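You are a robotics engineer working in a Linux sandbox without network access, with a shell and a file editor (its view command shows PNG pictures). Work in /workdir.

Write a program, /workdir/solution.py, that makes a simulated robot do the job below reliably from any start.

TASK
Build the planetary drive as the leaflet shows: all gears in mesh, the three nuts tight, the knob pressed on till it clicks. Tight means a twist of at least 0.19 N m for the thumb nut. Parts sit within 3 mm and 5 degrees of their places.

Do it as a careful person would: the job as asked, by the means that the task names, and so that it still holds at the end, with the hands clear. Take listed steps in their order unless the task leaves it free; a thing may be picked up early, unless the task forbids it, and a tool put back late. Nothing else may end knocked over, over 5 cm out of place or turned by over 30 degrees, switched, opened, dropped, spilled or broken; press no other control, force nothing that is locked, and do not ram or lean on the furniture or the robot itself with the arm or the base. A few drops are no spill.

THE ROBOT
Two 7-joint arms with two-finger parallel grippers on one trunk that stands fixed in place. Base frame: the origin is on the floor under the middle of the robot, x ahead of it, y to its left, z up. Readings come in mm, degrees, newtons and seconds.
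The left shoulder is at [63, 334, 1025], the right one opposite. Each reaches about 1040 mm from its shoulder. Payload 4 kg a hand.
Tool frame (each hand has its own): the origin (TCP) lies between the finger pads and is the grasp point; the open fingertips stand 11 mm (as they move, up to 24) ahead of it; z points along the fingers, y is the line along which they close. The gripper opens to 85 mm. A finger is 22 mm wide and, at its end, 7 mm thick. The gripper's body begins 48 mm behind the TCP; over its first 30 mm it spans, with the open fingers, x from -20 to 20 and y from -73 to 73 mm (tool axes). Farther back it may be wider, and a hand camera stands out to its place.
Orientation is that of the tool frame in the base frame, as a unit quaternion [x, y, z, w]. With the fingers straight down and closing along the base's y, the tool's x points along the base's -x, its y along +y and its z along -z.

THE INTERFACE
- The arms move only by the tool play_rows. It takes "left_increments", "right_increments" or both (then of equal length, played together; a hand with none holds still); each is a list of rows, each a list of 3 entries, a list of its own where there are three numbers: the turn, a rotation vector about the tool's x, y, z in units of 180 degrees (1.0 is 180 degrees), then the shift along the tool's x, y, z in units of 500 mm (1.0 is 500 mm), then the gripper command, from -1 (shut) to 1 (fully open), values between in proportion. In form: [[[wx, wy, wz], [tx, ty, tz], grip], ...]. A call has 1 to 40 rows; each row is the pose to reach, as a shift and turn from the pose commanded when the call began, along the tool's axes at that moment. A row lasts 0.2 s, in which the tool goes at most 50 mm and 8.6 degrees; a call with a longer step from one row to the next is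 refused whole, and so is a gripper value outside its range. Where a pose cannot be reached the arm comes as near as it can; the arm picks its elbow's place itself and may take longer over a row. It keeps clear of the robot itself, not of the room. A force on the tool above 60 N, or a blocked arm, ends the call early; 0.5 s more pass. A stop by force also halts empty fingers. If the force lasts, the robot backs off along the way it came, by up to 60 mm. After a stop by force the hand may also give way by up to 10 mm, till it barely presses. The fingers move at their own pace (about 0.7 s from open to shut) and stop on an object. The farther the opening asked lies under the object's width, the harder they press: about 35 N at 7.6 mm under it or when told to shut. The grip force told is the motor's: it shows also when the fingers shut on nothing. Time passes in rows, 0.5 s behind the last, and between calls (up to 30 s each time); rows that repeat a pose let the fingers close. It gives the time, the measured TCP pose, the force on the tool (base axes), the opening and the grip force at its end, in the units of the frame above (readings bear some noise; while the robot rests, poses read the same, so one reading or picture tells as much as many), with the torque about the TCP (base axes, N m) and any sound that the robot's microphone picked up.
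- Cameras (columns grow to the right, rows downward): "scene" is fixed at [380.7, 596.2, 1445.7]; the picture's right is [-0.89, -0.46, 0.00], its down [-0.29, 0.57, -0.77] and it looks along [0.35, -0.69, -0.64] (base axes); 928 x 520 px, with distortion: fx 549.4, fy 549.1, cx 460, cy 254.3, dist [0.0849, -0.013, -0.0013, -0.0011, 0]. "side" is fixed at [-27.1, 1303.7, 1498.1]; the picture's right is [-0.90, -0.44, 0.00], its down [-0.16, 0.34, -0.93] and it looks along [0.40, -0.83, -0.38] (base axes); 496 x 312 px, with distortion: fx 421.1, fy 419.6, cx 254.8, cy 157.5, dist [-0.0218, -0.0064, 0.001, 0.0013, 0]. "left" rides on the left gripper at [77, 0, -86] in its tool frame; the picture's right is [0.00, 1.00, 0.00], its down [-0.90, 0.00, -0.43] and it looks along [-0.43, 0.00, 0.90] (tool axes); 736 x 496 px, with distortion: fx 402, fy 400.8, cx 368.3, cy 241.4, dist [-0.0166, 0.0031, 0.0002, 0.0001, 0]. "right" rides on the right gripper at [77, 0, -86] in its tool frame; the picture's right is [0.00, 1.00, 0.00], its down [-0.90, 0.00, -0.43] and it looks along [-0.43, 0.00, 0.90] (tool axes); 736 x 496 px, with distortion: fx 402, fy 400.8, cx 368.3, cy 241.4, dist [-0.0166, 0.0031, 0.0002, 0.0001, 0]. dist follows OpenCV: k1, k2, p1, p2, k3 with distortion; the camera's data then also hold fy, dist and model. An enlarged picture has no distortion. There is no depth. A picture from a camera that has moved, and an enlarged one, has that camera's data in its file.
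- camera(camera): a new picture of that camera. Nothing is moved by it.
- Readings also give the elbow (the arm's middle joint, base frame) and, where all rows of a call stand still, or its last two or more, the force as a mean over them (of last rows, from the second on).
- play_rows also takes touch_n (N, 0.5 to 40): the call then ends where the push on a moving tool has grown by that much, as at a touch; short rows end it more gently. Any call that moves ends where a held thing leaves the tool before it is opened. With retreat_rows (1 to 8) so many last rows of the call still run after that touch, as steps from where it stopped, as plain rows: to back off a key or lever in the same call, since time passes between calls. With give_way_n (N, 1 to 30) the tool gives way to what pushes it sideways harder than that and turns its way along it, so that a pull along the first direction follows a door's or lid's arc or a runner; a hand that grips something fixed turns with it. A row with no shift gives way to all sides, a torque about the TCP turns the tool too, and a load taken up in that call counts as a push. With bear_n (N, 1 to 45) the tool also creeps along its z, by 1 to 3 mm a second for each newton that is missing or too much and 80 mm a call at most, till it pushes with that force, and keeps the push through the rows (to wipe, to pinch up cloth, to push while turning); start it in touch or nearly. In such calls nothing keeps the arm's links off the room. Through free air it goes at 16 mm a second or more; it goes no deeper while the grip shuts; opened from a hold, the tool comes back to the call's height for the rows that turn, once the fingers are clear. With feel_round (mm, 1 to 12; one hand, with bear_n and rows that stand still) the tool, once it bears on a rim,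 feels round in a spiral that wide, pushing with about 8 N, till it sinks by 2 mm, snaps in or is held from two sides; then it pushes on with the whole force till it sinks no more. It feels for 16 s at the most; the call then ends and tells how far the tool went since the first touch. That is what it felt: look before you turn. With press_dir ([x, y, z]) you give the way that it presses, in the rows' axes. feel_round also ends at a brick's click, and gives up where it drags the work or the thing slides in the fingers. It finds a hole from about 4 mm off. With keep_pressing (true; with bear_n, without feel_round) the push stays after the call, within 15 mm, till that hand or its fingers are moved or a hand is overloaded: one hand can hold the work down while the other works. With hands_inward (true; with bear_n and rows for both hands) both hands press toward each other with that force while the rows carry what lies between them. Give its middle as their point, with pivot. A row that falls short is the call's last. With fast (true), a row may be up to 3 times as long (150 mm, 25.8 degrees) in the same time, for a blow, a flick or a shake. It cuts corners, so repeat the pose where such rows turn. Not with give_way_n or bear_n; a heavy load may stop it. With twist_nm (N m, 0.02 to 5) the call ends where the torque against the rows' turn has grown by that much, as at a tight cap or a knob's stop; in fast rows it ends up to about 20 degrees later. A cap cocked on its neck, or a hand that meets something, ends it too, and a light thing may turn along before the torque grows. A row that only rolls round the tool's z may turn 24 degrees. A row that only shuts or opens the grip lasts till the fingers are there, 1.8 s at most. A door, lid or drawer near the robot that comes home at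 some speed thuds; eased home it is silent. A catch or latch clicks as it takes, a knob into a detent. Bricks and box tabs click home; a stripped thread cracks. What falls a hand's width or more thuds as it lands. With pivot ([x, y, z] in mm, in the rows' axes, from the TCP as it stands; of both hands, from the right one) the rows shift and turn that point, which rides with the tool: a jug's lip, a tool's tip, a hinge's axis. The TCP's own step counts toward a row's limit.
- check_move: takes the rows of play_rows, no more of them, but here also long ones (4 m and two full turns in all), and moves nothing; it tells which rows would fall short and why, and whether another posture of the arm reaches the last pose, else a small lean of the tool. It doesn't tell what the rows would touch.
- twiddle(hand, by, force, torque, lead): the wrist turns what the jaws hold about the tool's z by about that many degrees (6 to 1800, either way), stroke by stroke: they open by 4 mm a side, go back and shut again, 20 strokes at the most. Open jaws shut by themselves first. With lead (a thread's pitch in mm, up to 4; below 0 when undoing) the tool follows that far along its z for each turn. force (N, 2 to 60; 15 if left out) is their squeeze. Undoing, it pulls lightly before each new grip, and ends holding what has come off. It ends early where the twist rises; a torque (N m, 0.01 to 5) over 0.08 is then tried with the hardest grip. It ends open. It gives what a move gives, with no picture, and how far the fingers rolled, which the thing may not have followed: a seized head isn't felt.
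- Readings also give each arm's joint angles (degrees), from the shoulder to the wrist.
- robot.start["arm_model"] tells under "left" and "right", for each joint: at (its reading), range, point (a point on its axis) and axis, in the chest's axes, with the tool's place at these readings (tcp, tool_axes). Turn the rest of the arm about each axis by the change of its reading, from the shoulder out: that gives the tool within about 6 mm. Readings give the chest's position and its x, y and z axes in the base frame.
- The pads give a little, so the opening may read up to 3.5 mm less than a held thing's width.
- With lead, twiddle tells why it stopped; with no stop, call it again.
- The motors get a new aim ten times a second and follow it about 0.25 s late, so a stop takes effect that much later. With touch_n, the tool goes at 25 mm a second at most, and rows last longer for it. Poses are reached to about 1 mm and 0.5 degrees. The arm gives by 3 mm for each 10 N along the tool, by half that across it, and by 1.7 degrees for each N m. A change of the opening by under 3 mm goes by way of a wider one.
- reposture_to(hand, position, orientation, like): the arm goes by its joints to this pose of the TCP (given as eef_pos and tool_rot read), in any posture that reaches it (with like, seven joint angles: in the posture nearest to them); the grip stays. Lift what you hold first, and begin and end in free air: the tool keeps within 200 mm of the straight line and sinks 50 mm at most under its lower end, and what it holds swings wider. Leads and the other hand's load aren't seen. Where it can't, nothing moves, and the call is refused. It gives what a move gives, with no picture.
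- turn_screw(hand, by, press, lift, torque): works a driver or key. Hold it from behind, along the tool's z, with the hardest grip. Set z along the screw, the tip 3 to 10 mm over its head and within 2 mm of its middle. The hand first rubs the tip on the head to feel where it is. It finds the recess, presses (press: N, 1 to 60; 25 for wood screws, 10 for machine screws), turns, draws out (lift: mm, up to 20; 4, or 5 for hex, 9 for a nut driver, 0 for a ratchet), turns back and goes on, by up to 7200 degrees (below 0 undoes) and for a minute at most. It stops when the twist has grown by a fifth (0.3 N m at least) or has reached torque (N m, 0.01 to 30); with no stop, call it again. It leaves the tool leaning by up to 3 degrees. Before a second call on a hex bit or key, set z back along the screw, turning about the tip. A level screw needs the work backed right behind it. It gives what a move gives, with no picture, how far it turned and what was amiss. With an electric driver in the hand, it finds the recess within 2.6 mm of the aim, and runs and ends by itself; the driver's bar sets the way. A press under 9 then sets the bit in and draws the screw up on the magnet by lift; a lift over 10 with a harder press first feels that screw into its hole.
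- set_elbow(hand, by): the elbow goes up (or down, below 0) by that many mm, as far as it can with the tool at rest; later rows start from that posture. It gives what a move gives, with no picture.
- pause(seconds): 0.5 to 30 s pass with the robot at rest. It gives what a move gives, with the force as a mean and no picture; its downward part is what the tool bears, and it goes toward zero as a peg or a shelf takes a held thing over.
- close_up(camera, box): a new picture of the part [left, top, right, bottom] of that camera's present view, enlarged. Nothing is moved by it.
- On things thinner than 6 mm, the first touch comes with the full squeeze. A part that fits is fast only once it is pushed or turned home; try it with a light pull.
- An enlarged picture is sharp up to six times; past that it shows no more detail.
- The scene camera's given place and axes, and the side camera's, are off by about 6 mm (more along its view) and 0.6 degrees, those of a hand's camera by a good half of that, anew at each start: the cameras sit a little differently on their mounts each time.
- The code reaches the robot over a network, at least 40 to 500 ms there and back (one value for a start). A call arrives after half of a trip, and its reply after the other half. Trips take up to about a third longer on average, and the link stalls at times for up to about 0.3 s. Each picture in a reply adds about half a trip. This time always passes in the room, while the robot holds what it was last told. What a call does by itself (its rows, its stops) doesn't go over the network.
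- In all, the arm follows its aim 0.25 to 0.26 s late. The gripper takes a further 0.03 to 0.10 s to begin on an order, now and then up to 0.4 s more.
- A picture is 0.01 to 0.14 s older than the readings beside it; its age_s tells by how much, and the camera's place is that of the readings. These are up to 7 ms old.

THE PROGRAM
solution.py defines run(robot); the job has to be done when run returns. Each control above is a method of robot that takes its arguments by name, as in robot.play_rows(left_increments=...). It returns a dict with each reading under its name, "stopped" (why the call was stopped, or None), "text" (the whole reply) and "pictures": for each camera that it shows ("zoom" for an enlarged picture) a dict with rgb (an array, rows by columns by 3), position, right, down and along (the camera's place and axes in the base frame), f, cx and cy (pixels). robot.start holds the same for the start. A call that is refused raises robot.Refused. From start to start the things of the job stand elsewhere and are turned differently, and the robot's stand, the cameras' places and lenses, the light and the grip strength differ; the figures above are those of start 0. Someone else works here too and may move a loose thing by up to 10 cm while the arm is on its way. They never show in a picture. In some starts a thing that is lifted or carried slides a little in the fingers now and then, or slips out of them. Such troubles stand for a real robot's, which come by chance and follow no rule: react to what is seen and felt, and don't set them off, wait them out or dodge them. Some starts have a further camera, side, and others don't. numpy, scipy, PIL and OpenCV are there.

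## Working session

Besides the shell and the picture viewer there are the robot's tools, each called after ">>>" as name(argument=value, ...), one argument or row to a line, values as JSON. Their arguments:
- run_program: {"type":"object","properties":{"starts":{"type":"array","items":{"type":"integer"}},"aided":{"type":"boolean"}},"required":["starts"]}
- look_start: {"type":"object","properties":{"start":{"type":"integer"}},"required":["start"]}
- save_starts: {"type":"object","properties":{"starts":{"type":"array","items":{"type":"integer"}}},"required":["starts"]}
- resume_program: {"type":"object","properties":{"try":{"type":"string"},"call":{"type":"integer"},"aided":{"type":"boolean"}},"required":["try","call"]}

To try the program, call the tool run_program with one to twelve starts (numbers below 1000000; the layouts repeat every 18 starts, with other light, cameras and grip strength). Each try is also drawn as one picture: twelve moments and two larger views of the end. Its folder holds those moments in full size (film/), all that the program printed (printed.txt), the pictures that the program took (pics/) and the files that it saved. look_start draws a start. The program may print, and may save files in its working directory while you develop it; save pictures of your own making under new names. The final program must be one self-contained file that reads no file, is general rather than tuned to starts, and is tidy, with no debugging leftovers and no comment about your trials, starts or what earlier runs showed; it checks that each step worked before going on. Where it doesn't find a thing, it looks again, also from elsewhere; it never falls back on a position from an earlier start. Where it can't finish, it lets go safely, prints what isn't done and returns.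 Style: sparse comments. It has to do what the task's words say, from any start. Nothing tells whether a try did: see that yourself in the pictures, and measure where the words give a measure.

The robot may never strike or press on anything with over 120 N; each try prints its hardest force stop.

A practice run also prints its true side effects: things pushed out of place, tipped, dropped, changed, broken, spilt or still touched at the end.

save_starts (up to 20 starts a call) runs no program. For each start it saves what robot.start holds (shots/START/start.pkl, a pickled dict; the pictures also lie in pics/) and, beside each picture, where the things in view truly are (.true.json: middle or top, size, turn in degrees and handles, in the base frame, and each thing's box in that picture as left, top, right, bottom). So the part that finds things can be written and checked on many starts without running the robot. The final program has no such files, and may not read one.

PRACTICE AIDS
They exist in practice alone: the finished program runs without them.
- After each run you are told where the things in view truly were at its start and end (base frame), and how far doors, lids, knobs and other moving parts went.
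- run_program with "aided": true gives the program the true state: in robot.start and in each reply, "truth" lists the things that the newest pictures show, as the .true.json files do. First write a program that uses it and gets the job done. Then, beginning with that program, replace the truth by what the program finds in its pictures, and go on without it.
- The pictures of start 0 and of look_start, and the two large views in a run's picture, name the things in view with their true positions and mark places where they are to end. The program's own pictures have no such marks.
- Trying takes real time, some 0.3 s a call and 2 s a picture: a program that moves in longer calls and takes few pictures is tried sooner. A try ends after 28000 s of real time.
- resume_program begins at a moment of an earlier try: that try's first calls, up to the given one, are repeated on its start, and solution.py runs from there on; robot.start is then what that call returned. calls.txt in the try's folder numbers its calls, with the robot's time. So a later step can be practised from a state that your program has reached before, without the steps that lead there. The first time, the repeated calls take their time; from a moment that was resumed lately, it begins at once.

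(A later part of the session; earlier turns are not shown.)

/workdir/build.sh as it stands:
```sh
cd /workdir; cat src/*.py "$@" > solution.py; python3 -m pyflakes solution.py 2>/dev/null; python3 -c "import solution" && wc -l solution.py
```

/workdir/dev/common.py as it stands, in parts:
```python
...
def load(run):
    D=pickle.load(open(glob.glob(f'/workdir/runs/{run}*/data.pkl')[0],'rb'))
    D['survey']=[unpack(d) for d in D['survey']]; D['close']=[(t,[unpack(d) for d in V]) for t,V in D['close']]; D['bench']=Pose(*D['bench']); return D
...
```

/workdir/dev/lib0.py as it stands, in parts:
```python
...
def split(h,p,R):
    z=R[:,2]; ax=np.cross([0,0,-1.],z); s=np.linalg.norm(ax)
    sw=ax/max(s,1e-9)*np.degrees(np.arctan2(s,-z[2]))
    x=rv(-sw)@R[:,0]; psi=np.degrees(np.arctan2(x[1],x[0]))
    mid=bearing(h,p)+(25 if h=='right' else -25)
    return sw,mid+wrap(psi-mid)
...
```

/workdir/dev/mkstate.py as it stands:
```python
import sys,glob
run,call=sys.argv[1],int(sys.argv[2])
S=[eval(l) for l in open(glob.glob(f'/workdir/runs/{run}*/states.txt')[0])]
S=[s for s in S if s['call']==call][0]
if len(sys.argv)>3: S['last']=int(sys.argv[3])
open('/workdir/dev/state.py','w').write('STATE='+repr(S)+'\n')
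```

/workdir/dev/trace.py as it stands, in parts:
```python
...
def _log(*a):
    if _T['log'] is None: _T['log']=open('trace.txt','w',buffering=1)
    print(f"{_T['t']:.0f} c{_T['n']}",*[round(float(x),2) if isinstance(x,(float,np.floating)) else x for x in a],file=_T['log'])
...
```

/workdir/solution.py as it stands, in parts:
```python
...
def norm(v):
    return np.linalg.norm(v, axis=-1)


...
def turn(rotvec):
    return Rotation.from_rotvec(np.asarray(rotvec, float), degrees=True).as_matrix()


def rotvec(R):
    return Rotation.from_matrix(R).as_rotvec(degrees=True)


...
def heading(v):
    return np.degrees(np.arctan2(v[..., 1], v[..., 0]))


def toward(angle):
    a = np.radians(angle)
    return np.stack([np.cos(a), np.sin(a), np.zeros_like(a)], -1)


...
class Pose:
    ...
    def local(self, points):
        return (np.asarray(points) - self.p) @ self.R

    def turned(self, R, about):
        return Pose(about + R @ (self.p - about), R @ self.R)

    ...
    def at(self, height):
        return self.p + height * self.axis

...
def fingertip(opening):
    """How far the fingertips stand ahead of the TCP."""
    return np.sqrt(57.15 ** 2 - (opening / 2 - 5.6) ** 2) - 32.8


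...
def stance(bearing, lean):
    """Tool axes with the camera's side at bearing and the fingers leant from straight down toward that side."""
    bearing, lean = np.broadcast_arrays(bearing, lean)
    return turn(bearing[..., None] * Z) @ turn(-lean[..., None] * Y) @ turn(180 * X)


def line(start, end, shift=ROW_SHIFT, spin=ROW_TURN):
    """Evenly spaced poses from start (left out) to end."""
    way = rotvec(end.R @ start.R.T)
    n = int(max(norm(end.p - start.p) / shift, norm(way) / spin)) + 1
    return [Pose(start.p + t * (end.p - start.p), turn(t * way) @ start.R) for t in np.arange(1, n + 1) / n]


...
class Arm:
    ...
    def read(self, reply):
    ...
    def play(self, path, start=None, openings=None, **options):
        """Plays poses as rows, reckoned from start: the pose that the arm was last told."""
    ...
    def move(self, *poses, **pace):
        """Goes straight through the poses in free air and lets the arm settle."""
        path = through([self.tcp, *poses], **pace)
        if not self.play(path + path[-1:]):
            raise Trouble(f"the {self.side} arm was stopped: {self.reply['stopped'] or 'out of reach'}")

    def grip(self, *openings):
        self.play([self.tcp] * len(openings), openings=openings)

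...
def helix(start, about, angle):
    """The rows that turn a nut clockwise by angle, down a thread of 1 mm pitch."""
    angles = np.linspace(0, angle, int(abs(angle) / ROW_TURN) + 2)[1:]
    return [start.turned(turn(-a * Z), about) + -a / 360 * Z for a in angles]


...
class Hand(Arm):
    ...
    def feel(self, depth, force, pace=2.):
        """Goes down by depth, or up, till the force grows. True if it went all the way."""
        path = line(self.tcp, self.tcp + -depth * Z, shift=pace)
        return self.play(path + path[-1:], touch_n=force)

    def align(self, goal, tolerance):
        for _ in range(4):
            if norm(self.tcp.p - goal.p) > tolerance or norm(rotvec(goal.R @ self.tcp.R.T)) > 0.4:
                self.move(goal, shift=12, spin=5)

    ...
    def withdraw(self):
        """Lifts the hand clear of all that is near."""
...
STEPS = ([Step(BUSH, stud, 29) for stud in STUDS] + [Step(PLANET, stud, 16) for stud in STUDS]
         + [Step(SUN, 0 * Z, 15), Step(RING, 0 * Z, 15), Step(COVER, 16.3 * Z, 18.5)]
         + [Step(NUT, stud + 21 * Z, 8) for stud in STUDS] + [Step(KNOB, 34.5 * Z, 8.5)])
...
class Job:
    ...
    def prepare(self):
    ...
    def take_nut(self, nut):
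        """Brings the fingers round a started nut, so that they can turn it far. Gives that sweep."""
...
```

```bash
cd /workdir && ls runs/015_start2 runs/015_start2/film; ls runs/015_start2/pics | wc -l; grep -n "STEP" runs/015_start2/trace.txt; awk '/STEP 9 /{f=1} f' runs/015_start2/trace.txt | grep -v twist_nm | cut -c1-190 | head -90
```

```text
runs/015_start2:
calls.txt
film
film.png
pics
printed.txt
solution.py
states.txt
trace.txt

runs/015_start2/film:
00_0s.png
01_34s.png
02_62s.png
03_105s.png
04_140s.png
05_177s.png
06_226s.png
07_282s.png
08_353s.png
09_490s.png
10_605s.png
11_746s.png
280
6:105 c47 STEP 0 brass bush
25:180 c85 STEP 1 brass bush
38:222 c114 STEP 2 brass bush
65:302 c158 STEP 3 planet gear
81:358 c193 STEP 4 planet gear
96:405 c225 STEP 5 planet gear
102:432 c238 STEP 5 planet gear
116:472 c267 STEP 6 sun gear
131:521 c298 STEP 7 ring gear
148:582 c335 STEP 8 gear cover
163:636 c372 STEP 9 thumb nut
179:698 c406 STEP 9 thumb nut
636 c372 STEP 9 thumb nut
643 c376   locate thumb nut 2 [ 568.39 -337.65  740.81] tilt 0 0.71
654 c381      {'touch_n': 5}  [ 567.2 -337.4  770.3] [-0.5 -0.1  0. ] 34.5
656 c383   reach right thumb nut lean 16 world 16 cost 0.79 glance 0.84 ()
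660 c386   load [-0.87  0.37  1.  ] [ 0.35 -0.35  0.1 ] [0.77, 0.77] 0.77 25.0
672 c390   stayed True 0.89
672 c391   load [ 0.11  0.   -0.22] [ 0.   -0.04 -0.  ] [0.79, 0.79] 0.79 25.0
675 c394   load [-0.11  0.01  0.15] [ 0. -0. -0.] [0.76, 0.72] 0.76 25.0
675 c394   offer [776.12 -74.73 849.38]
678 c395      {'touch_n': 3} STOP [776.5 -74.6 854.5] [-0.7 -0.1  0.2] 25.0
682 c397      {'touch_n': 2.5} STOP [777.  -75.5 854.5] [-0.1 -0.3 -0.5] 25.0
682 c397   inserted True [ 0.98 -0.72  6.11]
693 c404   inspect right [ 0.58 -0.95 -1.73] 0.02 0.57 0.58
693 c404 !! confirm the thumb nut doesn't sit right
693 c404 recover
698 c406 STEP 9 thumb nut
703 c410   locate thumb nut 2 [776.36 -75.48 824.82] tilt 1 0.66
715 c415      {'touch_n': 5}  [775.2 -75.4 851.4] [0.6 0.1 0.5] 34.7
716 c416   reach right thumb nut lean 16 world 16 cost 0.36 glance 0.9 ()
720 c418   * play_rows None stopped in row 7 (right hand): the arm was blocked; the commanded pose is now the measured one 
720 c418 !! move the right arm was stopped: stopped in row 7 (right hand): the arm was blocked; the commanded pose is now the measured one
720 c418 recover
725 c420   * play_rows None stopped in row 7 (right hand): the arm was blocked; the commanded pose is now the measured one 
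728 c421    elbow right 9 [-13.  -6.  14.] [ 51.  45.  20.  82.  -3.  41. -44.] [ 50.  48.  20.  83.  -4.  40. -43.]
729 c422   * play_rows None stopped in row 4 (right hand): the force on the tool passed its limit at 71 N (the readings are from after the 
729 c422 !! move the right arm was stopped: stopped in row 4 (right hand): the force on the tool passed its limit at 71 N (the readings are from after the stop); the commanded pose is now th
729 c422 recover
733 c424    elbow right 1 [-11.  -5.  12.] [ 50.  46.  19.  81.  -3.  42. -44.] [ 49.  48.  19.  83.  -3.  40. -44.]
734 c425   * play_rows None stopped in row 3 (right hand): the force on the tool passed its limit at 73 N (the readings are from after the 
734 c425 !! move the right arm was stopped: stopped in row 3 (right hand): the force on the tool passed its limit at 73 N (the readings are from after the stop); the commanded pose is now th
734 c425 recover
738 c427   * play_rows None stopped in row 2 (right hand): the arm was blocked (hand on something outside); the commanded pose is now the  
738 c427 !! move the right arm was stopped: stopped in row 2 (right hand): the arm was blocked (hand on something outside); the commanded pose is now the measured one
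739 c428      {'touch_n': 3} STOP [576.6  18.7 845.7] [ -0.9   2.2 -11.1] 23.9
746 c431 END
```

```bash
cd /workdir && cat dev/common.py; grep -h elbow runs/015*/trace.txt | cut -c1-200 | head -20;  grep -h elbow runs/015*/trace.txt | wc -l
```

```text
import glob,json,pickle,os,sys,time
exec(''.join(open(f).read() for f in sorted(glob.glob('/workdir/src/*.py'))))
np.set_printoptions(precision=2,suppress=True,linewidth=190)
def loadpic(f):
    c=json.load(open(f[:-3]+'json')); c['rgb']=cv2.imread(f)[...,::-1]; return c
def mnt(x): return Pose(np.array(x[:3],float),turn(x[3:]))
def draw(view,items,w=600,gamma=.6):
    im=(255*(view.rgb[...,::-1]/255)**gamma).astype('u1').copy()
    for shape,pose in items:
        P=pose.world(outline(shape,pose.local(view.pose.p))[0]); P=P[view.sees(P)]
        for u in view.project(P): cv2.circle(im,tuple(int(x*16) for x in u),20,(0,255,0),-1,cv2.LINE_AA,4)
    return cv2.resize(im,(w,int(w*im.shape[0]/im.shape[1])),interpolation=cv2.INTER_AREA)
def sheet(ims,cols,out='/workdir/tmp/a.png'):
    rows=[];w=max(i.shape[1] for i in ims)
    for k in range(0,len(ims),cols):
        r=ims[k:k+cols]; h=max(i.shape[0] for i in r)
        rows.append(np.hstack([cv2.copyMakeBorder(i,0,h-i.shape[0],0,w-i.shape[1],0) for i in r]+[np.zeros((h,w,3),'u1')]*(cols-len(r))))
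    cv2.imwrite(out,np.vstack(rows))
def dims(shape,pose,views,reach=.4):
    f=[match_edges(shape,pose,v,reach) for v in views]
    P,N,W,S,L=(np.concatenate(c) for c in zip(*f)); P=pose.local(P); N=N@pose.R; out=[]
    for l in np.unique(L):
        k=L==l; p=P[k].copy()
        if l>=100: p-=STUDS[norm(p[:,None,:2]-STUDS[:,:2]).argmin(1)]
        J=np.c_[np.sum(unit(p*[1,1,0])*N[k],1),N[k][:,2]]; x=np.zeros(2)
        if shape.teeth and len(shape.rims)+2*len(shape.walls)<=l:
            J[:,0]=np.sum(np.cross(Z,unit(p*[1,1,0]))*N[k],1)*np.sign(wrap(heading(p),shape.period))
        for s in (.5,.3,.15,.1,.1):
            w=S[k]/(1+((W[k]-J@x)/s)**2); x=np.linalg.solve(J.T*w@J+.05*np.eye(2),J.T*w@W[k])
        out.append(f'[{l}: r{norm(p[:,:2]).mean():.1f}{x[0]:+.2f} z{p[:,2].mean():.1f}{x[1]:+.2f} q{w.mean():.1f}]')
    return ' '.join(out)
def unpack(d):
    g=Pose(*d['given']); pic=dict(rgb=cv2.imdecode(d['rgb'],1),position=g.p,right=g.R[:,0],down=g.R[:,1],along=g.R[:,2],f=d['focal'][0],fy=d['focal'][1],cx=d['centre'][0]+.5,cy=d['centre'][1]+.5,dist=d['dist'])
    v=View(pic,g.inv()@Pose(*d['pose'])); v.foreground=[Fingers(g@LENS.inv(),d['width'])]; v.side=d['side']; return v
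def load(run):
    D=pickle.load(open(glob.glob(f'/workdir/runs/{run}*/data.pkl')[0],'rb'))
    D['survey']=[unpack(d) for d in D['survey']]; D['close']=[(t,[unpack(d) for d in V]) for t,V in D['close']]; D['bench']=Pose(*D['bench']); return D
SHAPES={s.name:s for s in(BASE,BUSH,PLANET,SUN,RING,COVER,NUT,KNOB)}
RUNS=['005']+[f'012_start{s}' for s in (0,2,4,5,8,9,10,11)]
def toned(D):
    B=Pose(np.r_[D['bench'].p[:2],745],D['bench'].R); cells=grid(B,(0,0),(520,900),8)
    for side in ('left','right'):
        V=[v for v in D['survey'] if v.side==side]
        if V:
            b=bench_colour(np.vstack([sample(v.chroma(),v.project(cells))[v.sees(cells)] for v in V[:6]]))
            for v in V+[v for t,W in D['close'] for v in W if v.side==side]: v.tone=b
    return D
123 c42    elbow right 16 [-23.  34. -15.] [  62.   44.   34.  101. -116.  -19.   66.] [  55.   42.   21.  100. -106.  -26.   61.]
327 c131    elbow left 16 [-14.   7.   2.] [ 28.   6.  65. 110.  -6.  68. 129.] [ 28.   8.  67. 109.  -8.  68. 132.]
374 c152    elbow right 11 [ 12.   9. -12.] [ 64.  41. 108. 110. -39.  86. -38.] [ 65.  38. 107. 109. -37.  85. -40.]
590 c245    elbow left 16 [14. -4. -4.] [ 35.  16.  81. 109. -17.  70. 142.] [ 37.  14.  82. 109. -14.  70. 140.]
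106 c38    elbow right 17 [ -2.   9. -20.] [ 81.  66.  81. 101. -71.  28.   4.] [ 81.  64.  77. 101. -66.  23.   0.]
111 c40    elbow right 15 [ -22. -135.   25.] [-13.  60. -21.  44. -20.  72.  85.] [  8.  62.  48.  45. -78.  92. 101.]
368 c187    elbow left 19 [-39. -24.  51.] [ -82.   56. -114.  106.   51.  100.  -35.] [ -76.   64. -122.  106.   55.  109.  -43.]
431 c215    elbow left 18 [-2. 11. -6.] [-92.  29. -90. 106.  31.  76.  54.] [-92.  28. -87. 106.  29.  75.  57.]
478 c236    elbow left 18 [-5. 12. -2.] [-84.  14. -65. 107.  13.  68.  76.] [-80.  12. -59. 106.  11.  68.  78.]
70 c32    elbow right 19 [  77. -149.  134.] [  56.   39.   28.  105. -109.  -24.   61.] [ 80.  62.  79. 106. -68.  23.   4.]
1434 c744    elbow right 3 [ -2.  15. -10.] [ 46.  49.  58.  77. -44.  68.  17.] [ 43.  47.  53.  77. -39.  67.  14.]
30 c9    elbow left 12 [ 9.  8. -5.] [ 23.  47. -31.  96. -84. -57.  58.] [ 25.  46. -27.  96. -86. -54.  58.]
91 c38    elbow right 13 [ 2. 14. -5.] [ 16.  45.  29.  96.  87. -55. -60.] [ 14.  44.  25.  96.  88. -52. -59.]
326 c169    elbow left 5 [  2. -12. -10.] [  6.  73.  27.  26. -35.  62.  24.] [  4.  72.  16.  27. -24.  59.  21.]
362 c194    elbow left 9 [ 2. 14.  0.] [  9.  41.   9.  90.  -8.  50. 100.] [ 12.  41.  13.  90. -11.  50. 101.]
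728 c421    elbow right 9 [-13.  -6.  14.] [ 51.  45.  20.  82.  -3.  41. -44.] [ 50.  48.  20.  83.  -4.  40. -43.]
733 c424    elbow right 1 [-11.  -5.  12.] [ 50.  46.  19.  81.  -3.  42. -44.] [ 49.  48.  19.  83.  -3.  40. -44.]
275 c143    elbow left 6 [-1. -7. 13.] [-17.  77. -70.  44.  71.  75. -18.] [-18.  79. -77.  45.  77.  77. -20.]
574 c338    elbow right 16 [  4. -16.   0.] [ 14.  44.   4.  87. -58.  18.  70.] [ 17.  44.  10.  88. -64.  21.  75.]
9 c5    elbow left 17 [-23.  37.  -9.] [-78.  20. -48. 115.   5.  29.  26.] [-63.  16. -28. 116. -12.  29.  42.]
24
```

```bash
cd /workdir && grep -n "STEP" runs/015_start3/trace.txt | tail -7; awk '/STEP 9 /{f=1} f' runs/015_start3/trace.txt | cut -c1-200 | head -60
```

```text
104:450 c267 STEP 7 ring gear
117:492 c293 STEP 8 gear cover
131:545 c324 STEP 9 thumb nut
178:940 c489 STEP 9 thumb nut
190:1046 c566 STEP 9 thumb nut
202:1155 c642 STEP 9 thumb nut
214:1262 c719 STEP 9 thumb nut
545 c324 STEP 9 thumb nut
554 c328   locate thumb nut 2 [ 726.34 -512.89  739.61] tilt 1 0.52
565 c333      {'touch_n': 5}  [ 724.6 -500.9  767.5] [-0.2 -0.7 -0.6] 34.3
566 c334   reach right thumb nut lean 40 world 40 cost 3.97 glance 0.84 ()
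570 c337   load [ 1.03 -0.32 -1.19] [ 0.08 -0.11  0.07] [0.79, 0.79] 0.79 24.3
574 c338    elbow right 16 [  4. -16.   0.] [ 14.  44.   4.  87. -58.  18.  70.] [ 17.  44.  10.  88. -64.  21.  75.]
574 c339   stayed True 0.93
574 c340   load [-0.51 -0.03  0.64] [ 0.22 -0.11  0.18] [0.85, 0.85] 0.85 24.3
577 c343   load [-0.    0.03 -0.  ] [-0.16 -0.05 -0.14] [0.83, 0.82] 0.83 24.3
577 c343   offer [ 748.12 -118.08  846.12]
580 c344      {'touch_n': 3} STOP [ 748.1 -117.7  852.7] [ 0.6 -0.2 -0.7] 24.3
584 c345      {'twist_nm': 0.18}  [ 751.9 -103.   852.7] [ 6.2  3.1 -1.1] 24.3
585 c346      {'touch_n': 2.5} STOP [ 752.  -103.   852.7] [1.  1.1 0.2] 24.3
585 c346   inserted True [ 3.99 15.09  7.21]
597 c353   inspect right [0.44 0.06 0.32] -0.19 0.6 0.65
597 c353   seated [0.07 0.12 6.02] -0.0 0.64
607 c358      {'touch_n': 5}  [ 756.3 -115.3  854. ] [-0.3 -0.4  0.4] 33.7
607 c358   reach right thumb nut lean 16 world 16 cost 2.32 glance 0.83 (120,)
613 c360      {'twist_nm': 0.18}  [ 754.9 -109.7  853.7] [-1.  1.  1.] 24.5
624 c363      {'twist_nm': 0.18}  [ 755.1 -109.8  852.4] [ 1.3 -0.8  0.7] 23.9
636 c366      {'twist_nm': 0.18}  [ 755.5 -109.9  853.1] [ 3.3  1.2 -0.4] 24.2
647 c369      {'twist_nm': 0.18}  [ 754.7 -109.2  851.3] [-3.5  1.7 -0.3] 24.6
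658 c372      {'twist_nm': 0.18}  [ 754.9 -108.9  852.2] [-0.2  0.1 -0.8] 24.0
669 c375      {'twist_nm': 0.18}  [ 755.  -109.8  851.8] [ 2.1 -2.8  0.1] 24.3
680 c378      {'twist_nm': 0.18}  [ 755.1 -109.3  851. ] [ 1.4  0.3 -0.3] 24.1
692 c381      {'twist_nm': 0.18}  [ 755.4 -109.9  850.2] [ 1.  -1.6  2.6] 24.0
703 c384      {'twist_nm': 0.18}  [ 755.2 -109.5  849.6] [-3.7 -0.4  0.1] 24.3
714 c387      {'twist_nm': 0.18}  [ 755.2 -109.7  850.2] [-0.1  1.8  2.4] 23.8
725 c390      {'twist_nm': 0.18}  [ 755.5 -110.   849.7] [ 3.4  0.7 -0.3] 24.1
737 c393      {'twist_nm': 0.18}  [ 754.8 -109.3  849.1] [0.7 1.4 1.6] 23.9
748 c396      {'twist_nm': 0.18}  [ 755.5 -109.9  849.2] [0.1 0.6 0. ] 24.1
759 c399      {'twist_nm': 0.18}  [ 755.1 -109.7  849.7] [ 1.8 -0.1  3.1] 23.8
770 c402      {'twist_nm': 0.18}  [ 754.8 -109.2  847.5] [ 0.9  3.3 -1.1] 23.9
782 c405      {'twist_nm': 0.18}  [ 754.6 -109.   848.4] [3.1 4.1 0. ] 23.8
794 c408      {'twist_nm': 0.18}  [ 755.1 -109.6  847.9] [ 4.1 -0.6  0.9] 23.9
804 c411      {'twist_nm': 0.18} STOP [ 755.1 -113.4  847.4] [-0.4 -0.4 -0.8] 23.8
827 c429   pull_up False [0.11, 0.08, 0.05, -0.05, 0.11, 0.12, 0.06, 0.13, 0.14, 0.14, 0.08, 0.1, 0.04, 0.02, -0.04, 0.14] 19.1
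838 c432      {'twist_nm': 0.18}  [ 754.7 -109.2  847.7] [-1.1 -0.4  3.4] 24.4
851 c435      {'twist_nm': 0.18}  [ 754.9 -109.4  847.7] [ 0.9 -1.   0.4] 24.3
859 c438      {'twist_nm': 0.18} STOP [ 756.3 -115.   846.8] [ 0.7 -0.3  0.9] 24.3
882 c456   pull_up False [0.15, 0.17, 0.05, 0.02, -0.02, -0.11, -0.02, 0.13, 0.19, 0.09, 0.08, 0.11, 0.08, 0.1, -0.02, -0.08] 19.7
893 c459      {'twist_nm': 0.18}  [ 754.3 -108.3  847.8] [-2.7 -1.1  1.9] 24.2
901 c462      {'twist_nm': 0.18} STOP [ 756.2 -115.3  847. ] [-0.8  0.6 -0.2] 24.5
925 c480   pull_up False [0.13, 0.1, 0.11, 0.12, 0.08, 0.02, 0.04, 0.06, 0.13, 0.17, 0.03, 0.1, 0.08, 0.03, -0.0, -0.03] 20.6
934 c487   inspect right [-0.16  0.06 -0.13] -0.03 0.73 0.73
934 c487 !! tighten the thumb nut is not tight
934 c487 recover
940 c489 STEP 9 thumb nut
948 c494      {'touch_n': 5}  [ 754.9 -116.   848.3] [0.1 0.6 0. ] 33.5
949 c495   reach right thumb nut lean 16 world 16 cost 2.45 glance 0.81 (120,)
952 c497      {'twist_nm': 0.18} STOP [ 756.3 -114.8  847.6] [0.3 1.3 1. ] 24.3
975 c515   pull_up False [0.19, 0.13, 0.21, 0.1, 0.08, -0.06, 0.03, -0.04, 0.08, 0.14, 0.12, 0.03, 0.09, 0.05, -0.01, -0.0] 20.0
982 c518      {'twist_nm': 0.18} STOP [ 755.6 -116.3  847.6] [-0.3  0.5  1.6] 24.4
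1003 c536   pull_up False [0.1, 0.15, 0.14, 0.12, 0.05, 0.08, 0.03, 0.02, 0.09, 0.19, 0.22, 0.12, 0.09, 0.08, 0.05, 0.0] 19.9
1010 c539      {'twist_nm': 0.18} STOP [ 755.6 -115.7  847.4] [ 2.2 -0.7  0.1] 24.5
1032 c557   pull_up False [0.12, 0.17, 0.2, 0.15, 0.11, 0.13, 0.02, 0.02, -0.01, 0.15, 0.14, 0.14, 0.14, 0.06, 0.11, 0.07] 20.1
1041 c564   inspect right [ 0.22  0.23 -0.15] -0.06 0.71 0.71
1041 c564 !! tighten the thumb nut is not tight
1041 c564 recover
1046 c566 STEP 9 thumb nut
```

```bash
cd /workdir && python3 - <<'E'
import json,glob,numpy as np
for s in range(18):
    T={}
    for f in glob.glob(f'shots/{s}/pics/*.true.json'):
        d=json.load(open(f))
        for t in (d if isinstance(d,list) else d.get('things',d)):
            if 'base' in t['name']: T=t
    p=np.array(T.get('middle',T.get('top')))
    print(s,p,[round(float(np.hypot(p[0]-63,p[1]-y))) for y in (334,-334)], T.get('turn'))
E
cat runs/014_start15/trace.txt | cut -c1-130 | head -70
```

```text
1273 c513      {'touch_n': 5}  [775.2 -77.9 848.4] [ 0.4 -0.4  0.3] 33.7
1275 c514   reach right thumb nut lean 32 world 32 cost 2.03 glance 0.86 (120,)
1275 c514 tips [1.94 7.24 9.  ] nut [ 0.16 -0.34  0.41]
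1278 c516 step 7 [ 3.3  2.3 -0.3] [ 0.06 -0.05  0.  ] 24.9 34.6 []
1280 c517 step 14 [ 1.9  1.6 -0.2] [-0.07 -0.16  0.26] 24.0 35.0 []
1281 c518 step 21 [2.9 3.3 0. ] [-0.03 -0.16  0.23] 24.6 34.5 []
1282 c519 step 28 [ 5.5  4.9 -0.7] [ 0.15 -0.07  0.35] 24.6 35.3 []
1283 c520 step 36 [5.  3.9 0.8] [ 0.12 -0.09 -0.03] 24.6 33.9 []
1285 c521 step 44 [ 4.1  3.  -0.7] [ 0.02 -0.17  0.13] 24.0 34.7 []
1286 c522 step 51 [2.6 3.1 0.8] [-0.13 -0.09  0.17] 24.2 35.1 []
1287 c523 step 58 [5.8 2.4 0.7] [ 0.21 -0.16  0.17] 24.8 34.1 []
1289 c524 step 66 [1.4 1.3 0.5] [ 0.17  0.06 -0.03] 24.8 34.7 []
1297 c528      {'twist_nm': 0.28} STOP [774.4 -75.5 849.4] [2.4 1.6 0. ] 24.7
1297 c528 sep 22 [2.4 1.6 0. ] [ 0.03 -0.01  0.02] 24.7 34.7 ['stopped in row 5 (right hand): the torque grew by the amount asked;
1307 c532      {'twist_nm': 0.28} STOP [772.2 -72.9 849.1] [0.9 0.7 0.5] 24.9
1307 c532 sep 82 [0.9 0.7 0.5] [ 0.17 -0.04  0.03] 24.9 34.2 ['stopped in row 14 (right hand): the torque grew by the amount asked
1316 c536      {'twist_nm': 0.22} STOP [774.2 -76.6 848.4] [-1.5 -0.4 -0.6] 24.1
1316 c536 sep 17 [-1.5 -0.4 -0.6] [-0.01 -0.01 -0.15] 24.1 34.8 ['stopped in row 3 (right hand): the torque grew by the amount ask
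1324 c539      {'twist_nm': 0.28}  [774.  -72.7 849.8] [6.4 1.3 0.3] 24.7
1324 c539 joint4 90 [6.4 1.3 0.3] [-0.02 -0.14  0.37] 24.7 35.2 []
1335 c542      {'twist_nm': 0.28}  [772.7 -72.5 849.6] [4.5 1.2 2.4] 24.7
1335 c542 joint4 90 [4.5 1.2 2.4] [-0.03 -0.03  0.08] 24.7 34.4 []
1346 c545      {'twist_nm': 0.28}  [771.6 -72.1 850. ] [ 0.7 -0.1  2.2] 24.9
1346 c545 joint7 90 [ 0.7 -0.1  2.2] [-0.14  0.03  0.21] 24.9 35.3 []
1357 c548      {'twist_nm': 0.28}  [773.6 -72.8 849.5] [ 3.7 -0.6  0. ] 24.7
1357 c548 joint7 90 [ 3.7 -0.6  0. ] [-0.04 -0.07  0.34] 24.7 34.9 []
1368 c552      {'twist_nm': 0.28} STOP [773.6 -76.3 848.8] [-0.1 -0.3  0.1] 24.4
1368 c552 slow 23 [-0.1 -0.3  0.1] [-0.07 -0.04  0.01] 24.4 34.6 ['stopped in row 9 (right hand): the torque grew by the amount as
1376 c556      {'twist_nm': 0.28} STOP [773.8 -76.7 849.5] [-0.7  0.9  0.9] 24.5
1376 c556 slow 20 [-0.7  0.9  0.9] [-0.08 -0.06 -0.09] 24.5 35.0 ['stopped in row 8 (right hand): the torque grew by the amount as
1379 c558 lean 24 6.0 7.0
1387 c562 step 7 [ 3.3  0.3 -0.1] [0.09 0.04 0.2 ] 24.7 34.9 []
1389 c563 step 15 [ 1.  -0.6  0.3] [-0.08 -0.13  0.12] 24.7 34.9 []
1390 c564 step 22 [-1.3 -2.4  0.4] [0.08 0.   0.2 ] 24.0 34.7 []
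1391 c565 step 29 [ 2.5 -1.9  1.5] [-0.06 -0.08  0.36] 24.7 34.6 []
1393 c566 step 36 [ 1.  -3.2  1.1] [0.1  0.02 0.2 ] 24.7 34.8 []
1394 c567 step 44 [ 2.3 -2.4 -0.4] [-0.07 -0.08  0.14] 24.7 34.5 []
1395 c568 step 51 [ 4.2 -4.1  0. ] [ 0.01 -0.05  0.15] 24.3 34.1 []
1397 c569 step 58 [ 0.1 -3.9 -0.1] [-0.07  0.03  0.32] 24.3 34.2 []
1398 c570 step 66 [-0.4 -4.6  0.7] [-0.09  0.04  0.21] 24.6 35.0 []
1410 c574      {'twist_nm': 0.28}  [772.7 -72.  848.9] [-1.5 -2.8  1.3] 24.9
1410 c574 sep 66 [-1.5 -2.8  1.3] [-0.04 -0.03  0.17] 24.9 35.4 []
1417 c578      {'twist_nm': 0.28} STOP [774.2 -75.8 848. ] [0.6 1.1 1. ] 24.8
1417 c578 sep 1 [0.6 1.1 1. ] [ 0.04 -0.06 -0.09] 24.8 34.8 ['stopped in row 2 (right hand): the torque grew by the amount asked; 
1420 c580 lean 16 6.0 6.0
1428 c584 step 7 [2.9 0.6 1.6] [ 0.03 -0.09  0.16] 24.5 35.2 []
1429 c585 step 15 [0.7 0.1 0.8] [-0.01  0.    0.17] 24.5 35.0 []
1430 c586 step 22 [0.5 0.  2.6] [-0.05 -0.06  0.12] 24.4 34.6 []
1432 c587 step 29 [1.7 0.3 3.5] [ 0.05 -0.06  0.41] 24.4 34.8 []
1433 c588 step 37 [ 0.8 -1.6  1.1] [-0.11 -0.03  0.27] 24.9 35.2 []
1434 c589 step 44 [ 0.2 -2.9  1.3] [0.07 0.05 0.16] 24.9 34.7 []
1436 c590 step 51 [-1.7 -3.8  0.5] [0.01 0.05 0.12] 24.4 34.4 []
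1437 c591 step 58 [ 0.1 -3.8  1.6] [-0.04  0.    0.4 ] 24.4 35.0 []
1438 c592 step 66 [ 0.3 -2.9 -0.6] [-0.03 -0.08  0.25] 24.6 35.3 []
1447 c596      {'twist_nm': 0.28} STOP [776.  -73.1 848.5] [ 0.3 -2.2 -0.1] 24.3
1447 c596 sep 30 [ 0.3 -2.2 -0.1] [-0.04  0.04 -0.09] 24.3 34.2 ['stopped in row 6 (right hand): the torque grew by the amount ask
1454 c600      {'twist_nm': 0.28} STOP [775.7 -74.1 848.2] [ 0.3 -0.5  0. ] 24.2
1454 c600 sep 1 [ 0.3 -0.5  0. ] [-0.1  -0.04 -0.11] 24.2 34.9 ['stopped in row 2 (right hand): the torque grew by the amount aske
1465 c605 ENDTraceback (most recent call last):
  File "<stdin>", line 9, in <module>
IndexError: too many indices for array: array is 0-dimensional, but 1 were indexed
```

```bash
cd /workdir && ls shots/3 shots/3/pics; python3 - <<'E'
import json,glob,numpy as np
for s in range(18):
    T={}
    for f in glob.glob(f'shots/{s}/**/*.true.json',recursive=True):
        d=json.load(open(f))
        if s==0 and 'scene' in f: print(str(d)[:600])
E
cat runs/015_start3/printed.txt; sed -n 489,500p runs/015_start3/calls.txt | cut -c1-200
```

```text
shots/3:
pics
start.pkl

shots/3/pics:
000_left.json
000_left.png
000_left.true.json
000_right.json
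000_right.png
000_right.true.json
000_scene.json
000_scene.png
000_scene.true.json
000_side.json
000_side.png
000_side.true.json
{'time_s': 0.0, 'things': [{'name': 'drive base', 'centre': [721.0, -102.0, 783.0], 'size': [158.0, 158.0, 87.0], 'yaw': -83.0, 'tilt': 0, 'foot_top_z': [740.0, 827.0], 'box': [425, 236, 509, 313]}, {'name': 'brass bush', 'centre': [656.0, -514.0, 746.0], 'size': [14.0, 14.0, 16.0], 'yaw': -176.0, 'tilt': 90, 'foot_top_z': [737.0, 756.0], 'box': [564, 183, 571, 190]}, {'name': 'planet gear', 'centre': [600.0, 239.0, 755.0], 'size': [50.0, 50.0, 15.0], 'yaw': 155.0, 'tilt': 0, 'foot_top_z': [748.0, 763.0], 'box': [417, 431, 454, 469]}, {'name': 'brass bush', 'centre': [566.0, -261.0, 748.0], 's
Setback: the thumb nut is not tight.
Setback: the thumb nut is not tight.
Setback: the thumb nut is not tight.
Setback: the thumb nut is not tight.
Setback: the thumb nut is not tight.
Stopped: too many setbacks.
Not done: thumb nut, thumb nut, thumb nut, hand knob.
489 939.5 s play_rows
490 941.2 s play_rows
491 944.6 s play_rows
492 944.7 s close_up
493 946.5 s play_rows
494 948.4 s play_rows
495 949.4 s play_rows
496 951.5 s play_rows
497 952.5 s play_rows
498 954.1 s play_rows
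499 956.2 s play_rows
500 957.2 s play_rows
```

```bash
cd /workdir && python3 - <<'E'
import json,glob,numpy as np
for s in range(18):
    T={}
    for f in glob.glob(f'shots/{s}/**/*.true.json',recursive=True):
        for t in json.load(open(f))['things']:
            if 'base' in t['name']: T=t
    p=np.array(T['centre'])
    print(s,p,[round(float(np.hypot(p[0]-63,p[1]-y))) for y in (334,-334)], T.get('yaw'))
E
ls shots; grep -l twiddle runs/*/calls.txt
```

```text
0 [ 721. -102.  783.] [789, 698] -83.0
1 [ 732. -110.  783.] [803, 706] -90.0
2 [736. -73. 783.] [786, 722] -94.0
3 [ 717. -109.  783.] [790, 692] -94.0
4 [561. 552. 783.] [544, 1016] -43.0
5 [731. -94. 783.] [793, 710] -89.0
6 [701. -66. 783.] [753, 692] -82.0
7 [730. -57. 783.] [773, 722] -95.0
8 [ 733. -110.  783.] [804, 706] -90.0
9 [ 660. -206.  783.] [805, 611] 16.0
10 [595. 440. 783.] [542, 939] -45.0
11 [ 686. -167.  783.] [799, 645] 95.0
12 [710. -54. 783.] [754, 705] -89.0
13 [ 726. -117.  783.] [802, 698] -82.0
14 [711. -97. 783.] [778, 690] -89.0
15 [736. -74. 783.] [787, 721] -89.0
16 [ 726. -107.  783.] [796, 701] -92.0
17 [731. -93. 783.] [793, 710] -88.0
0
1
10
11
12
13
14
15
16
17
2
3
4
5
6
7
8
9
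runs/007_start15/calls.txt
runs/008_start15/calls.txt
runs/009_start15/calls.txt
runs/010_start15/calls.txt
runs/011_start15/calls.txt
```

```bash
cd /workdir && for r in 007 008 009 010 011; do echo == $r; grep -c twiddle runs/${r}_start15/calls.txt; grep -n -i "twiddle" runs/${r}_start15/solution.py | cut -c1-220 | head -5; done; grep -i -E "twid|rolled|tw " runs/00[789]_start15/printed.txt runs/01[01]_start15/printed.txt | cut -c1-420 | head -24
```

```text
== 007
7
1070:        A.read(robot.twiddle(hand='right',by=360,force=15,torque=0.25,lead=1.0)); print(k,A.reply['t'],A.tcp.p-T.p,A.force,A.moment,A.width,A.reply['stopped'],extra(A.reply))
== 008
7
== 009
6
== 010
7
== 011
7
runs/007_start15/printed.txt:0 547.9 [-0.19  0.02  7.49] [-0.2  -0.04 -0.12] [-0.02  0.02  0.04] 37.7 None ['fingers rolled: 360.0', 'strokes: 4']
runs/007_start15/printed.txt:1 581.4 [-0.49 -0.19  6.99] [-0.13 -0.15  0.02] [-0.02 -0.02  0.  ] 37.7 None ['fingers rolled: 360.0', 'strokes: 4']
runs/007_start15/printed.txt:2 614.8 [-0.68 -0.08  6.48] [ 0.03 -0.15 -0.08] [0.02 0.01 0.04] 37.3 None ['fingers rolled: 360.0', 'strokes: 4']
runs/007_start15/printed.txt:3 648.2 [-0.49  0.13  5.58] [-0.05  0.04  0.16] [-0.03 -0.02  0.01] 37.3 None ['fingers rolled: 360.0', 'strokes: 4']
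runs/007_start15/printed.txt:4 682.6 [-0.78  0.13  3.28] [-0.03  0.2  -0.02] [ 0.   -0.01  0.02] 37.3 None ['fingers rolled: 360.0', 'strokes: 4']
runs/007_start15/printed.txt:5 716.2 [-0.58  0.63  2.58] [-0.18  0.02  0.07] [-0.03  0.01  0.03] 37.3 None ['fingers rolled: 360.0', 'strokes: 4']
runs/007_start15/printed.txt:6 730.8 [-0.97  0.02  1.68] [-0.08  0.08  0.09] [ 0.    0.01 -0.04] 37.3 the twist at the wrist rose to the torque asked for ['fingers rolled: 27.0', 'strokes: 2', 'stopped: the twist at the wrist rose to the torque asked for']
```

```bash
cd /workdir && cat > dev/x2.py <<'E'
def extra(o): return [l[:150] for l in o['text'].split('\n') if not l.startswith(('t:','left_','right_','chest','right joints','left joints'))]
def _build(j):
    j.prepare(); step=STEPS[9]; nut=j.seated[step]
    sweep=j.take_nut(nut); arm=j.hand; axis=nut.pose.p; start,wide=arm.goal,arm.opening
    b0=heading(start.R[:,0]); _log('tips',nut.pose.local(start.at(fingertip(24.4))),b0,heading(axis-arm.shoulder))
    def base(n=4):
        r=[]
        for _ in range(n): arm.read(j.robot.pause(seconds=.5)); r.append(arm.moment[2])
        return float(np.mean(r))
    def back(start):
        t=norm(rotvec(arm.tcp.R@start.R.T)); arm.opening=wide; arm.play([arm.tcp]*3+helix(start,axis,t)[-2::-1]+[start]*2)
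    r=[]
    for s in (.5,.5,.5,.5,.5,.5,3,3,3,3,3): arm.read(j.robot.pause(seconds=s)); r.append(arm.moment[2])
    _log('pauses',r)
    for tw in (.02,.04,.06):
        s=helix(start,axis,60); ok=arm.play(s+s[-1:],twist_nm=tw); _log('air',tw,not ok,norm(rotvec(arm.tcp.R@start.R.T))); back(start)
    def stance_at(lean,up,out=None,b=b0):
        R=stance(b,lean); out=fingertip(24.4)*np.sin(np.radians(lean)) if out is None else out
        return Pose(axis+out*toward(b)+up*Z-fingertip(24.4)*R[:,2],R)
    def probe(tag,start,pace=7.5,targets=(.2,.24,.28,.32,.36),**k):
        arm.move(arm.tcp+14*Z,start+14*Z,start,shift=7); miss=0
        for target in targets:
            arm.play([start]*5,openings=[wide,wide-7,0,0,0]); b=base(); w=arm.width; f=arm.force
            s=[start.turned(turn(-a*Z),axis) for a in np.arange(pace,49,pace)]
            ok=arm.play(s+s[-1:],start=start,twist_nm=max(target-b,.02),**k)
            _log('PROBE',tag,target,'base',b,w,f,'HIT' if not ok else 'no',round(norm(rotvec(arm.tcp.R@start.R.T))),arm.moment[2]); back(start)
            miss+=ok
            if miss==2: break
    probe('l16',stance_at(16,6))
    probe('l12',stance_at(12,4))
    probe('l16 high',stance_at(16,9))
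    probe('l24',stance_at(24,6.5,7))
    probe('l16 slow',stance_at(16,6),pace=2.5)
    probe('l16 fast',stance_at(16,6),pace=24,fast=True)
    b=heading(axis-arm.shoulder)
    for lean in (3,5,7):
        s=stance_at(lean,3.5,b=b)
        try: arm.move(arm.tcp+14*Z,stance_at(12,18,b=b),stance_at(12,5,b=b),s,shift=7); break
        except Trouble as e: _log(e)
    _log('lean',lean,arm.q)
    for tq in (.2,.24,.28,.32):
        try: arm.read(j.robot.twiddle(hand='right',by=60,force=60,torque=tq,lead=1.0))
        except j.robot.Refused: break
        _log('TWIDDLE',tq,arm.tcp.p-s.p,norm(rotvec(arm.tcp.R@s.R.T)),arm.reply['right_finger_force'],extra(arm.reply)); arm.opening=wide
        try: arm.move(s)
        except Trouble as e: _log(e)
    arm.play(line(arm.tcp,stance_at(12,25,b=b),shift=5)); arm.withdraw()
Job.build=_build
E
python3 dev/mkstate.py 015_start3 489 && sh build.sh dev/state.py dev/trace.py dev/x2.py && python3 -c "import ast;ast.parse(open('solution.py').read())"
```

```text
1978 solution.py
```

>>> resume_program(
  try="015_start3",
  call=489,
)

```text
start 3: the program ran to its end; ended at 1287 s after 178 calls; force stops 0; side effects: none; picture: runs/016_start3/film.png
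truly, at the start (base frame, mm): drive base middle [717.0, -109.0, 783.0], turned -94.0 degrees; brass bush middle [769.0, -222.0, 756.0], turned -45.0 degrees; planet gear middle [826.0, 253.0, 753.0], turned 76.0 degrees; brass bush middle [568.0, -390.0, 748.0], turned -144.0 degrees; planet gear middle [563.0, 105.0, 747.0], turned -2.0 degrees; brass bush middle [822.0, -279.0, 756.0], turned -152.0 degrees; planet gear middle [562.0, 272.0, 747.0], turned 84.0 degrees; sun gear middle [592.0, -54.0, 762.0], turned 163.0 degrees; ring gear middle [735.0, 88.0, 755.0], turned -90.0 degrees; gear cover middle [752.0, -398.0, 756.0], turned -88.0 degrees; thumb nut middle [737.0, -299.0, 755.0], turned -176.0 degrees; thumb nut middle [725.0, -513.0, 747.0], turned -66.0 degrees; thumb nut middle [562.0, -129.0, 747.0], turned -119.0 degrees; hand knob middle [582.0, -228.0, 750.0], turned 72.0 degrees; sun gear board middle [715.0, -344.0, 744.0], turned -88.0 degrees; ring gear board middle [707.0, 135.0, 744.0], turned -90.0 degrees
truly, at the end (base frame, mm): drive base middle [717.0, -109.0, 783.0], turned -94.0 degrees; planet gear middle [757.0, -112.0, 805.0], turned 67.0 degrees; planet gear middle [695.0, -143.0, 805.0], turned -51.0 degrees; brass bush middle [757.0, -112.0, 806.0], turned -159.0 degrees; planet gear middle [700.0, -73.0, 805.0], turned 44.0 degrees; sun gear middle [717.0, -109.0, 820.0], turned 146.0 degrees; ring gear middle [717.0, -110.0, 805.0], turned -68.0 degrees; gear cover middle [716.0, -110.0, 823.0], turned -94.0 degrees; thumb nut middle [737.0, -299.0, 755.0], turned -176.0 degrees; thumb nut middle [757.0, -112.0, 826.0], turned 10.0 degrees; thumb nut middle [562.0, -129.0, 747.0], turned -119.0 degrees; hand knob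 middle [582.0, -228.0, 750.0], turned 72.0 degrees; knurled nut middle [636.0, 550.0, 830.0], turned -90.0 degrees; sun gear board middle [715.0, -344.0, 744.0], turned -88.0 degrees; rack jaw middle [670.0, 540.0, 817.0], turned 90.0 degrees; shaft bracket middle [677.0, 550.0, 823.0], turned -90.0 degrees
Not done: thumb nut, thumb nut, thumb nut, hand knob.
```

```bash
cd /workdir; grep -v "twist_nm" runs/016_start3/trace.txt | cut -c1-260
```

```text
950 c497      {'touch_n': 5}  [ 756.6 -116.2  848.8] [-0.1 -0.5 -0.1] 33.5
951 c498   reach right thumb nut lean 16 world 16 cost 2.45 glance 0.82 (120,)
951 c498 tips [0.78 2.9  6.  ] 70.98 17.33
976 c509 pauses [np.float64(0.01), np.float64(-0.01), np.float64(0.0), np.float64(0.0), np.float64(0.01), np.float64(0.01), np.float64(0.03), np.float64(0.04), np.float64(0.0), np.float64(-0.04), np.float64(-0.02)]
977 c510 air 0.02 True 2.94
983 c512 air 0.04 False 59.73
989 c514 air 0.06 False 59.73
1003 c522 PROBE l16 0.2 base -0.01 23.8 [-1.   1.3  0.2] HIT 4 -0.01
1014 c529 PROBE l16 0.24 base -0.02 24.0 [ 0.8 -1.1  0.2] no 45 0.12
1027 c536 PROBE l16 0.28 base -0.05 24.5 [-0.9  0.8  0.4] no 45 0.04
1042 c544 PROBE l12 0.2 base -0.05 24.3 [-0.4 -0.2 -0.3] no 45 0.06
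1054 c551 PROBE l12 0.24 base -0.01 24.5 [ 0.9 -0.7  0.3] no 45 -0.02
1068 c559 PROBE l16 high 0.2 base 0.01 24.7 [-4.3  2.2  1. ] HIT 16 0.02
1078 c566 PROBE l16 high 0.24 base 0.01 24.8 [-1.   0.3  1.4] HIT 17 -0.01
1089 c573 PROBE l16 high 0.28 base 0.02 24.9 [ 1.1 -0.8  1.1] no 45 0.05
1101 c580 PROBE l16 high 0.32 base -0.01 24.9 [-0.3  0.4  0.2] no 45 0.05
1116 c588 PROBE l24 0.2 base -0.03 24.6 [-0.2  0.3  0.1] no 45 0.18
1128 c595 PROBE l24 0.24 base 0.0 24.9 [-2.2 -0.4  3.3] no 45 0.12
1143 c603 PROBE l16 slow 0.2 base -0.01 24.8 [-0.4  0.1  2.7] HIT 15 0.05
1158 c610 PROBE l16 slow 0.24 base -0.01 24.9 [-0.6  1.6  1.9] no 47 0.09
1171 c617 PROBE l16 slow 0.28 base 0.0 24.7 [ 0.  -0.6 -0.6] HIT 17 0.0
1185 c624 PROBE l16 slow 0.32 base 0.01 24.9 [-1.5  2.8 -0.1] no 47 0.13
1198 c632 PROBE l16 fast 0.2 base -0.0 24.8 [ 0.8 -1.9  0.4] HIT 21 -0.02
1209 c639 PROBE l16 fast 0.24 base 0.04 24.7 [ 0.2  0.5 -0.1] HIT 21 -0.03
1220 c646 PROBE l16 fast 0.28 base 0.01 24.7 [-1.8 -0.6  2.2] no 48 0.17
1231 c653 PROBE l16 fast 0.32 base 0.02 24.9 [-0.9 -0.5  0.4] no 48 0.05
1238 c655 lean 3 [ 25.1  74.   58.1  20.5 -55.6  91.5   9.7]
1246 c656 TWIDDLE 0.2 [ 0.03 -0.42 -0.06] 60.04 0.1 ['fingers rolled: 60.0', 'strokes: 1']
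1256 c658 TWIDDLE 0.24 [-0.07 -0.82  0.44] 59.53 0.1 ['fingers rolled: 60.0', 'strokes: 1']
1267 c660 TWIDDLE 0.28 [ 1.03 -1.22  0.14] 60.04 0.0 ['fingers rolled: 60.0', 'strokes: 1']
1276 c662 TWIDDLE 0.32 [-0.17 -0.32  0.04] 60.3 0.1 ['fingers rolled: 60.0', 'strokes: 1']
1287 c667 END
```

```bash
cd /workdir && cat > dev/x3.py <<'E'
def extra(o): return [l[:150] for l in o['text'].split('\n') if not l.startswith(('t:','left_','right_','chest','right joints','left joints'))]
def _build(j):
    j.prepare(); step=STEPS[9]; nut=j.seated[step]
    sweep=j.take_nut(nut); arm=j.hand; axis=nut.pose.p; start,wide=arm.goal,arm.opening
    b0=heading(start.R[:,0]); b=heading(axis-arm.shoulder)
    def show(tag): _log(tag,arm.tcp.p-axis,arm.force,arm.moment,arm.width,str(arm.reply['stopped'])[:90])
    def stance_at(lean,up,out=None,b=b0):
        R=stance(b,lean); out=fingertip(24.4)*np.sin(np.radians(lean)) if out is None else out
        return Pose(axis+out*toward(b)+up*Z-fingertip(24.4)*R[:,2],R)
    s=stance_at(8,11.5,0,b); arm.move(arm.tcp+14*Z,s+14*Z,s,shift=7); arm.play([s]*5,openings=[wide,wide-7,0,0,0]); cmd=s
    for k in range(1,9):
        p=s+-1.5*k*Z; arm.play([p],start=cmd); cmd=p; show('push')
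    arm.grip(wide); arm.move(s+14*Z); arm.grip(0,0)
    def top(tag,R,edge,forces,targets,sweep=30):
        s=Pose(axis+14*Z-R@(np.array(edge)+fingertip(0)*Z),R)
        for F,tw in product(forces,targets):
            arm.move(s+3*Z,shift=5); arm.align(s+3*Z,.5); arm.feel(6,2,1); c=Pose(np.r_[s.p[:2],arm.tcp.p[2]],s.R)
            path=[c]*3+[c.turned(turn(-a*Z),axis) for a in np.arange(3,sweep+1,3)]
            k=dict(twist_nm=tw) if tw else {}
            try: arm.play(path,bear_n=F,press_dir=(-arm.tcp.R[2]).tolist(),**k)
            except j.robot.Refused: pass
            show(f'TOP {tag} {F} {tw} turned {norm(rotvec(arm.tcp.R@s.R.T)):.0f} touch {c.p[2]-s.p[2]:.1f}')
            arm.move(Pose(np.r_[arm.tcp.p[:2],s.p[2]+4],arm.tcp.R),shift=5)
    top('flat',stance(b,3),(0,0,0),(25,),(0,.15,.2))
    top('flat',stance(b,3),(0,0,0),(40,),(0,.2,.26,.32))
    R=turn(-10*np.cross(Z,toward(b)))@stance(b+90,0); e=-7*np.sign(R[2,1])
    top('roll',R,(0,e,0),(40,),(0,.2,.26,.32))
    arm.withdraw()
Job.build=_build
E
sh build.sh dev/state.py dev/trace.py dev/x3.py && python3 -c "import ast;ast.parse(open('solution.py').read())"
```

```text
1959 solution.py
```

>>> resume_program(
  try="015_start3",
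  call=489,
)

```text
start 3: the program ran to its end; ended at 1087 s after 107 calls; force stops 0; side effects: none; picture: runs/017_start3/film.png
truly, at the start (base frame, mm): drive base middle [717.0, -109.0, 783.0], turned -94.0 degrees; brass bush middle [769.0, -222.0, 756.0], turned -45.0 degrees; planet gear middle [826.0, 253.0, 753.0], turned 76.0 degrees; brass bush middle [568.0, -390.0, 748.0], turned -144.0 degrees; planet gear middle [563.0, 105.0, 747.0], turned -2.0 degrees; brass bush middle [822.0, -279.0, 756.0], turned -152.0 degrees; planet gear middle [562.0, 272.0, 747.0], turned 84.0 degrees; sun gear middle [592.0, -54.0, 762.0], turned 163.0 degrees; ring gear middle [735.0, 88.0, 755.0], turned -90.0 degrees; gear cover middle [752.0, -398.0, 756.0], turned -88.0 degrees; thumb nut middle [737.0, -299.0, 755.0], turned -176.0 degrees; thumb nut middle [725.0, -513.0, 747.0], turned -66.0 degrees; thumb nut middle [562.0, -129.0, 747.0], turned -119.0 degrees; hand knob middle [582.0, -228.0, 750.0], turned 72.0 degrees; sun gear board middle [715.0, -344.0, 744.0], turned -88.0 degrees; ring gear board middle [707.0, 135.0, 744.0], turned -90.0 degrees
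truly, at the end (base frame, mm): drive base middle [717.0, -109.0, 783.0], turned -94.0 degrees; planet gear middle [757.0, -112.0, 805.0], turned 67.0 degrees; planet gear middle [695.0, -143.0, 805.0], turned -51.0 degrees; planet gear middle [700.0, -73.0, 805.0], turned 44.0 degrees; sun gear middle [717.0, -109.0, 820.0], turned 146.0 degrees; ring gear middle [717.0, -110.0, 805.0], turned -68.0 degrees; gear cover middle [716.0, -110.0, 823.0], turned -94.0 degrees; thumb nut middle [757.0, -112.0, 826.0], turned 26.0 degrees; thumb nut middle [562.0, -129.0, 747.0], turned -119.0 degrees; hand knob middle [582.0, -228.0, 750.0], turned 72.0 degrees; knurled nut middle [636.0, 550.0, 830.0], turned -90.0 degrees; rack jaw middle [670.0, 540.0, 817.0], turned 90.0 degrees; shaft bracket middle [677.0, 550.0, 823.0], turned -90.0 degrees; knurled nut middle [718.0, 550.0, 830.0], turned -90.0 degrees; gripper body middle [677.0, 550.0, 785.0], turned -90.0 degrees; sun gear board middle [715.0, -344.0, 744.0], turned -88.0 degrees
Not done: thumb nut, thumb nut, thumb nut, hand knob.
```

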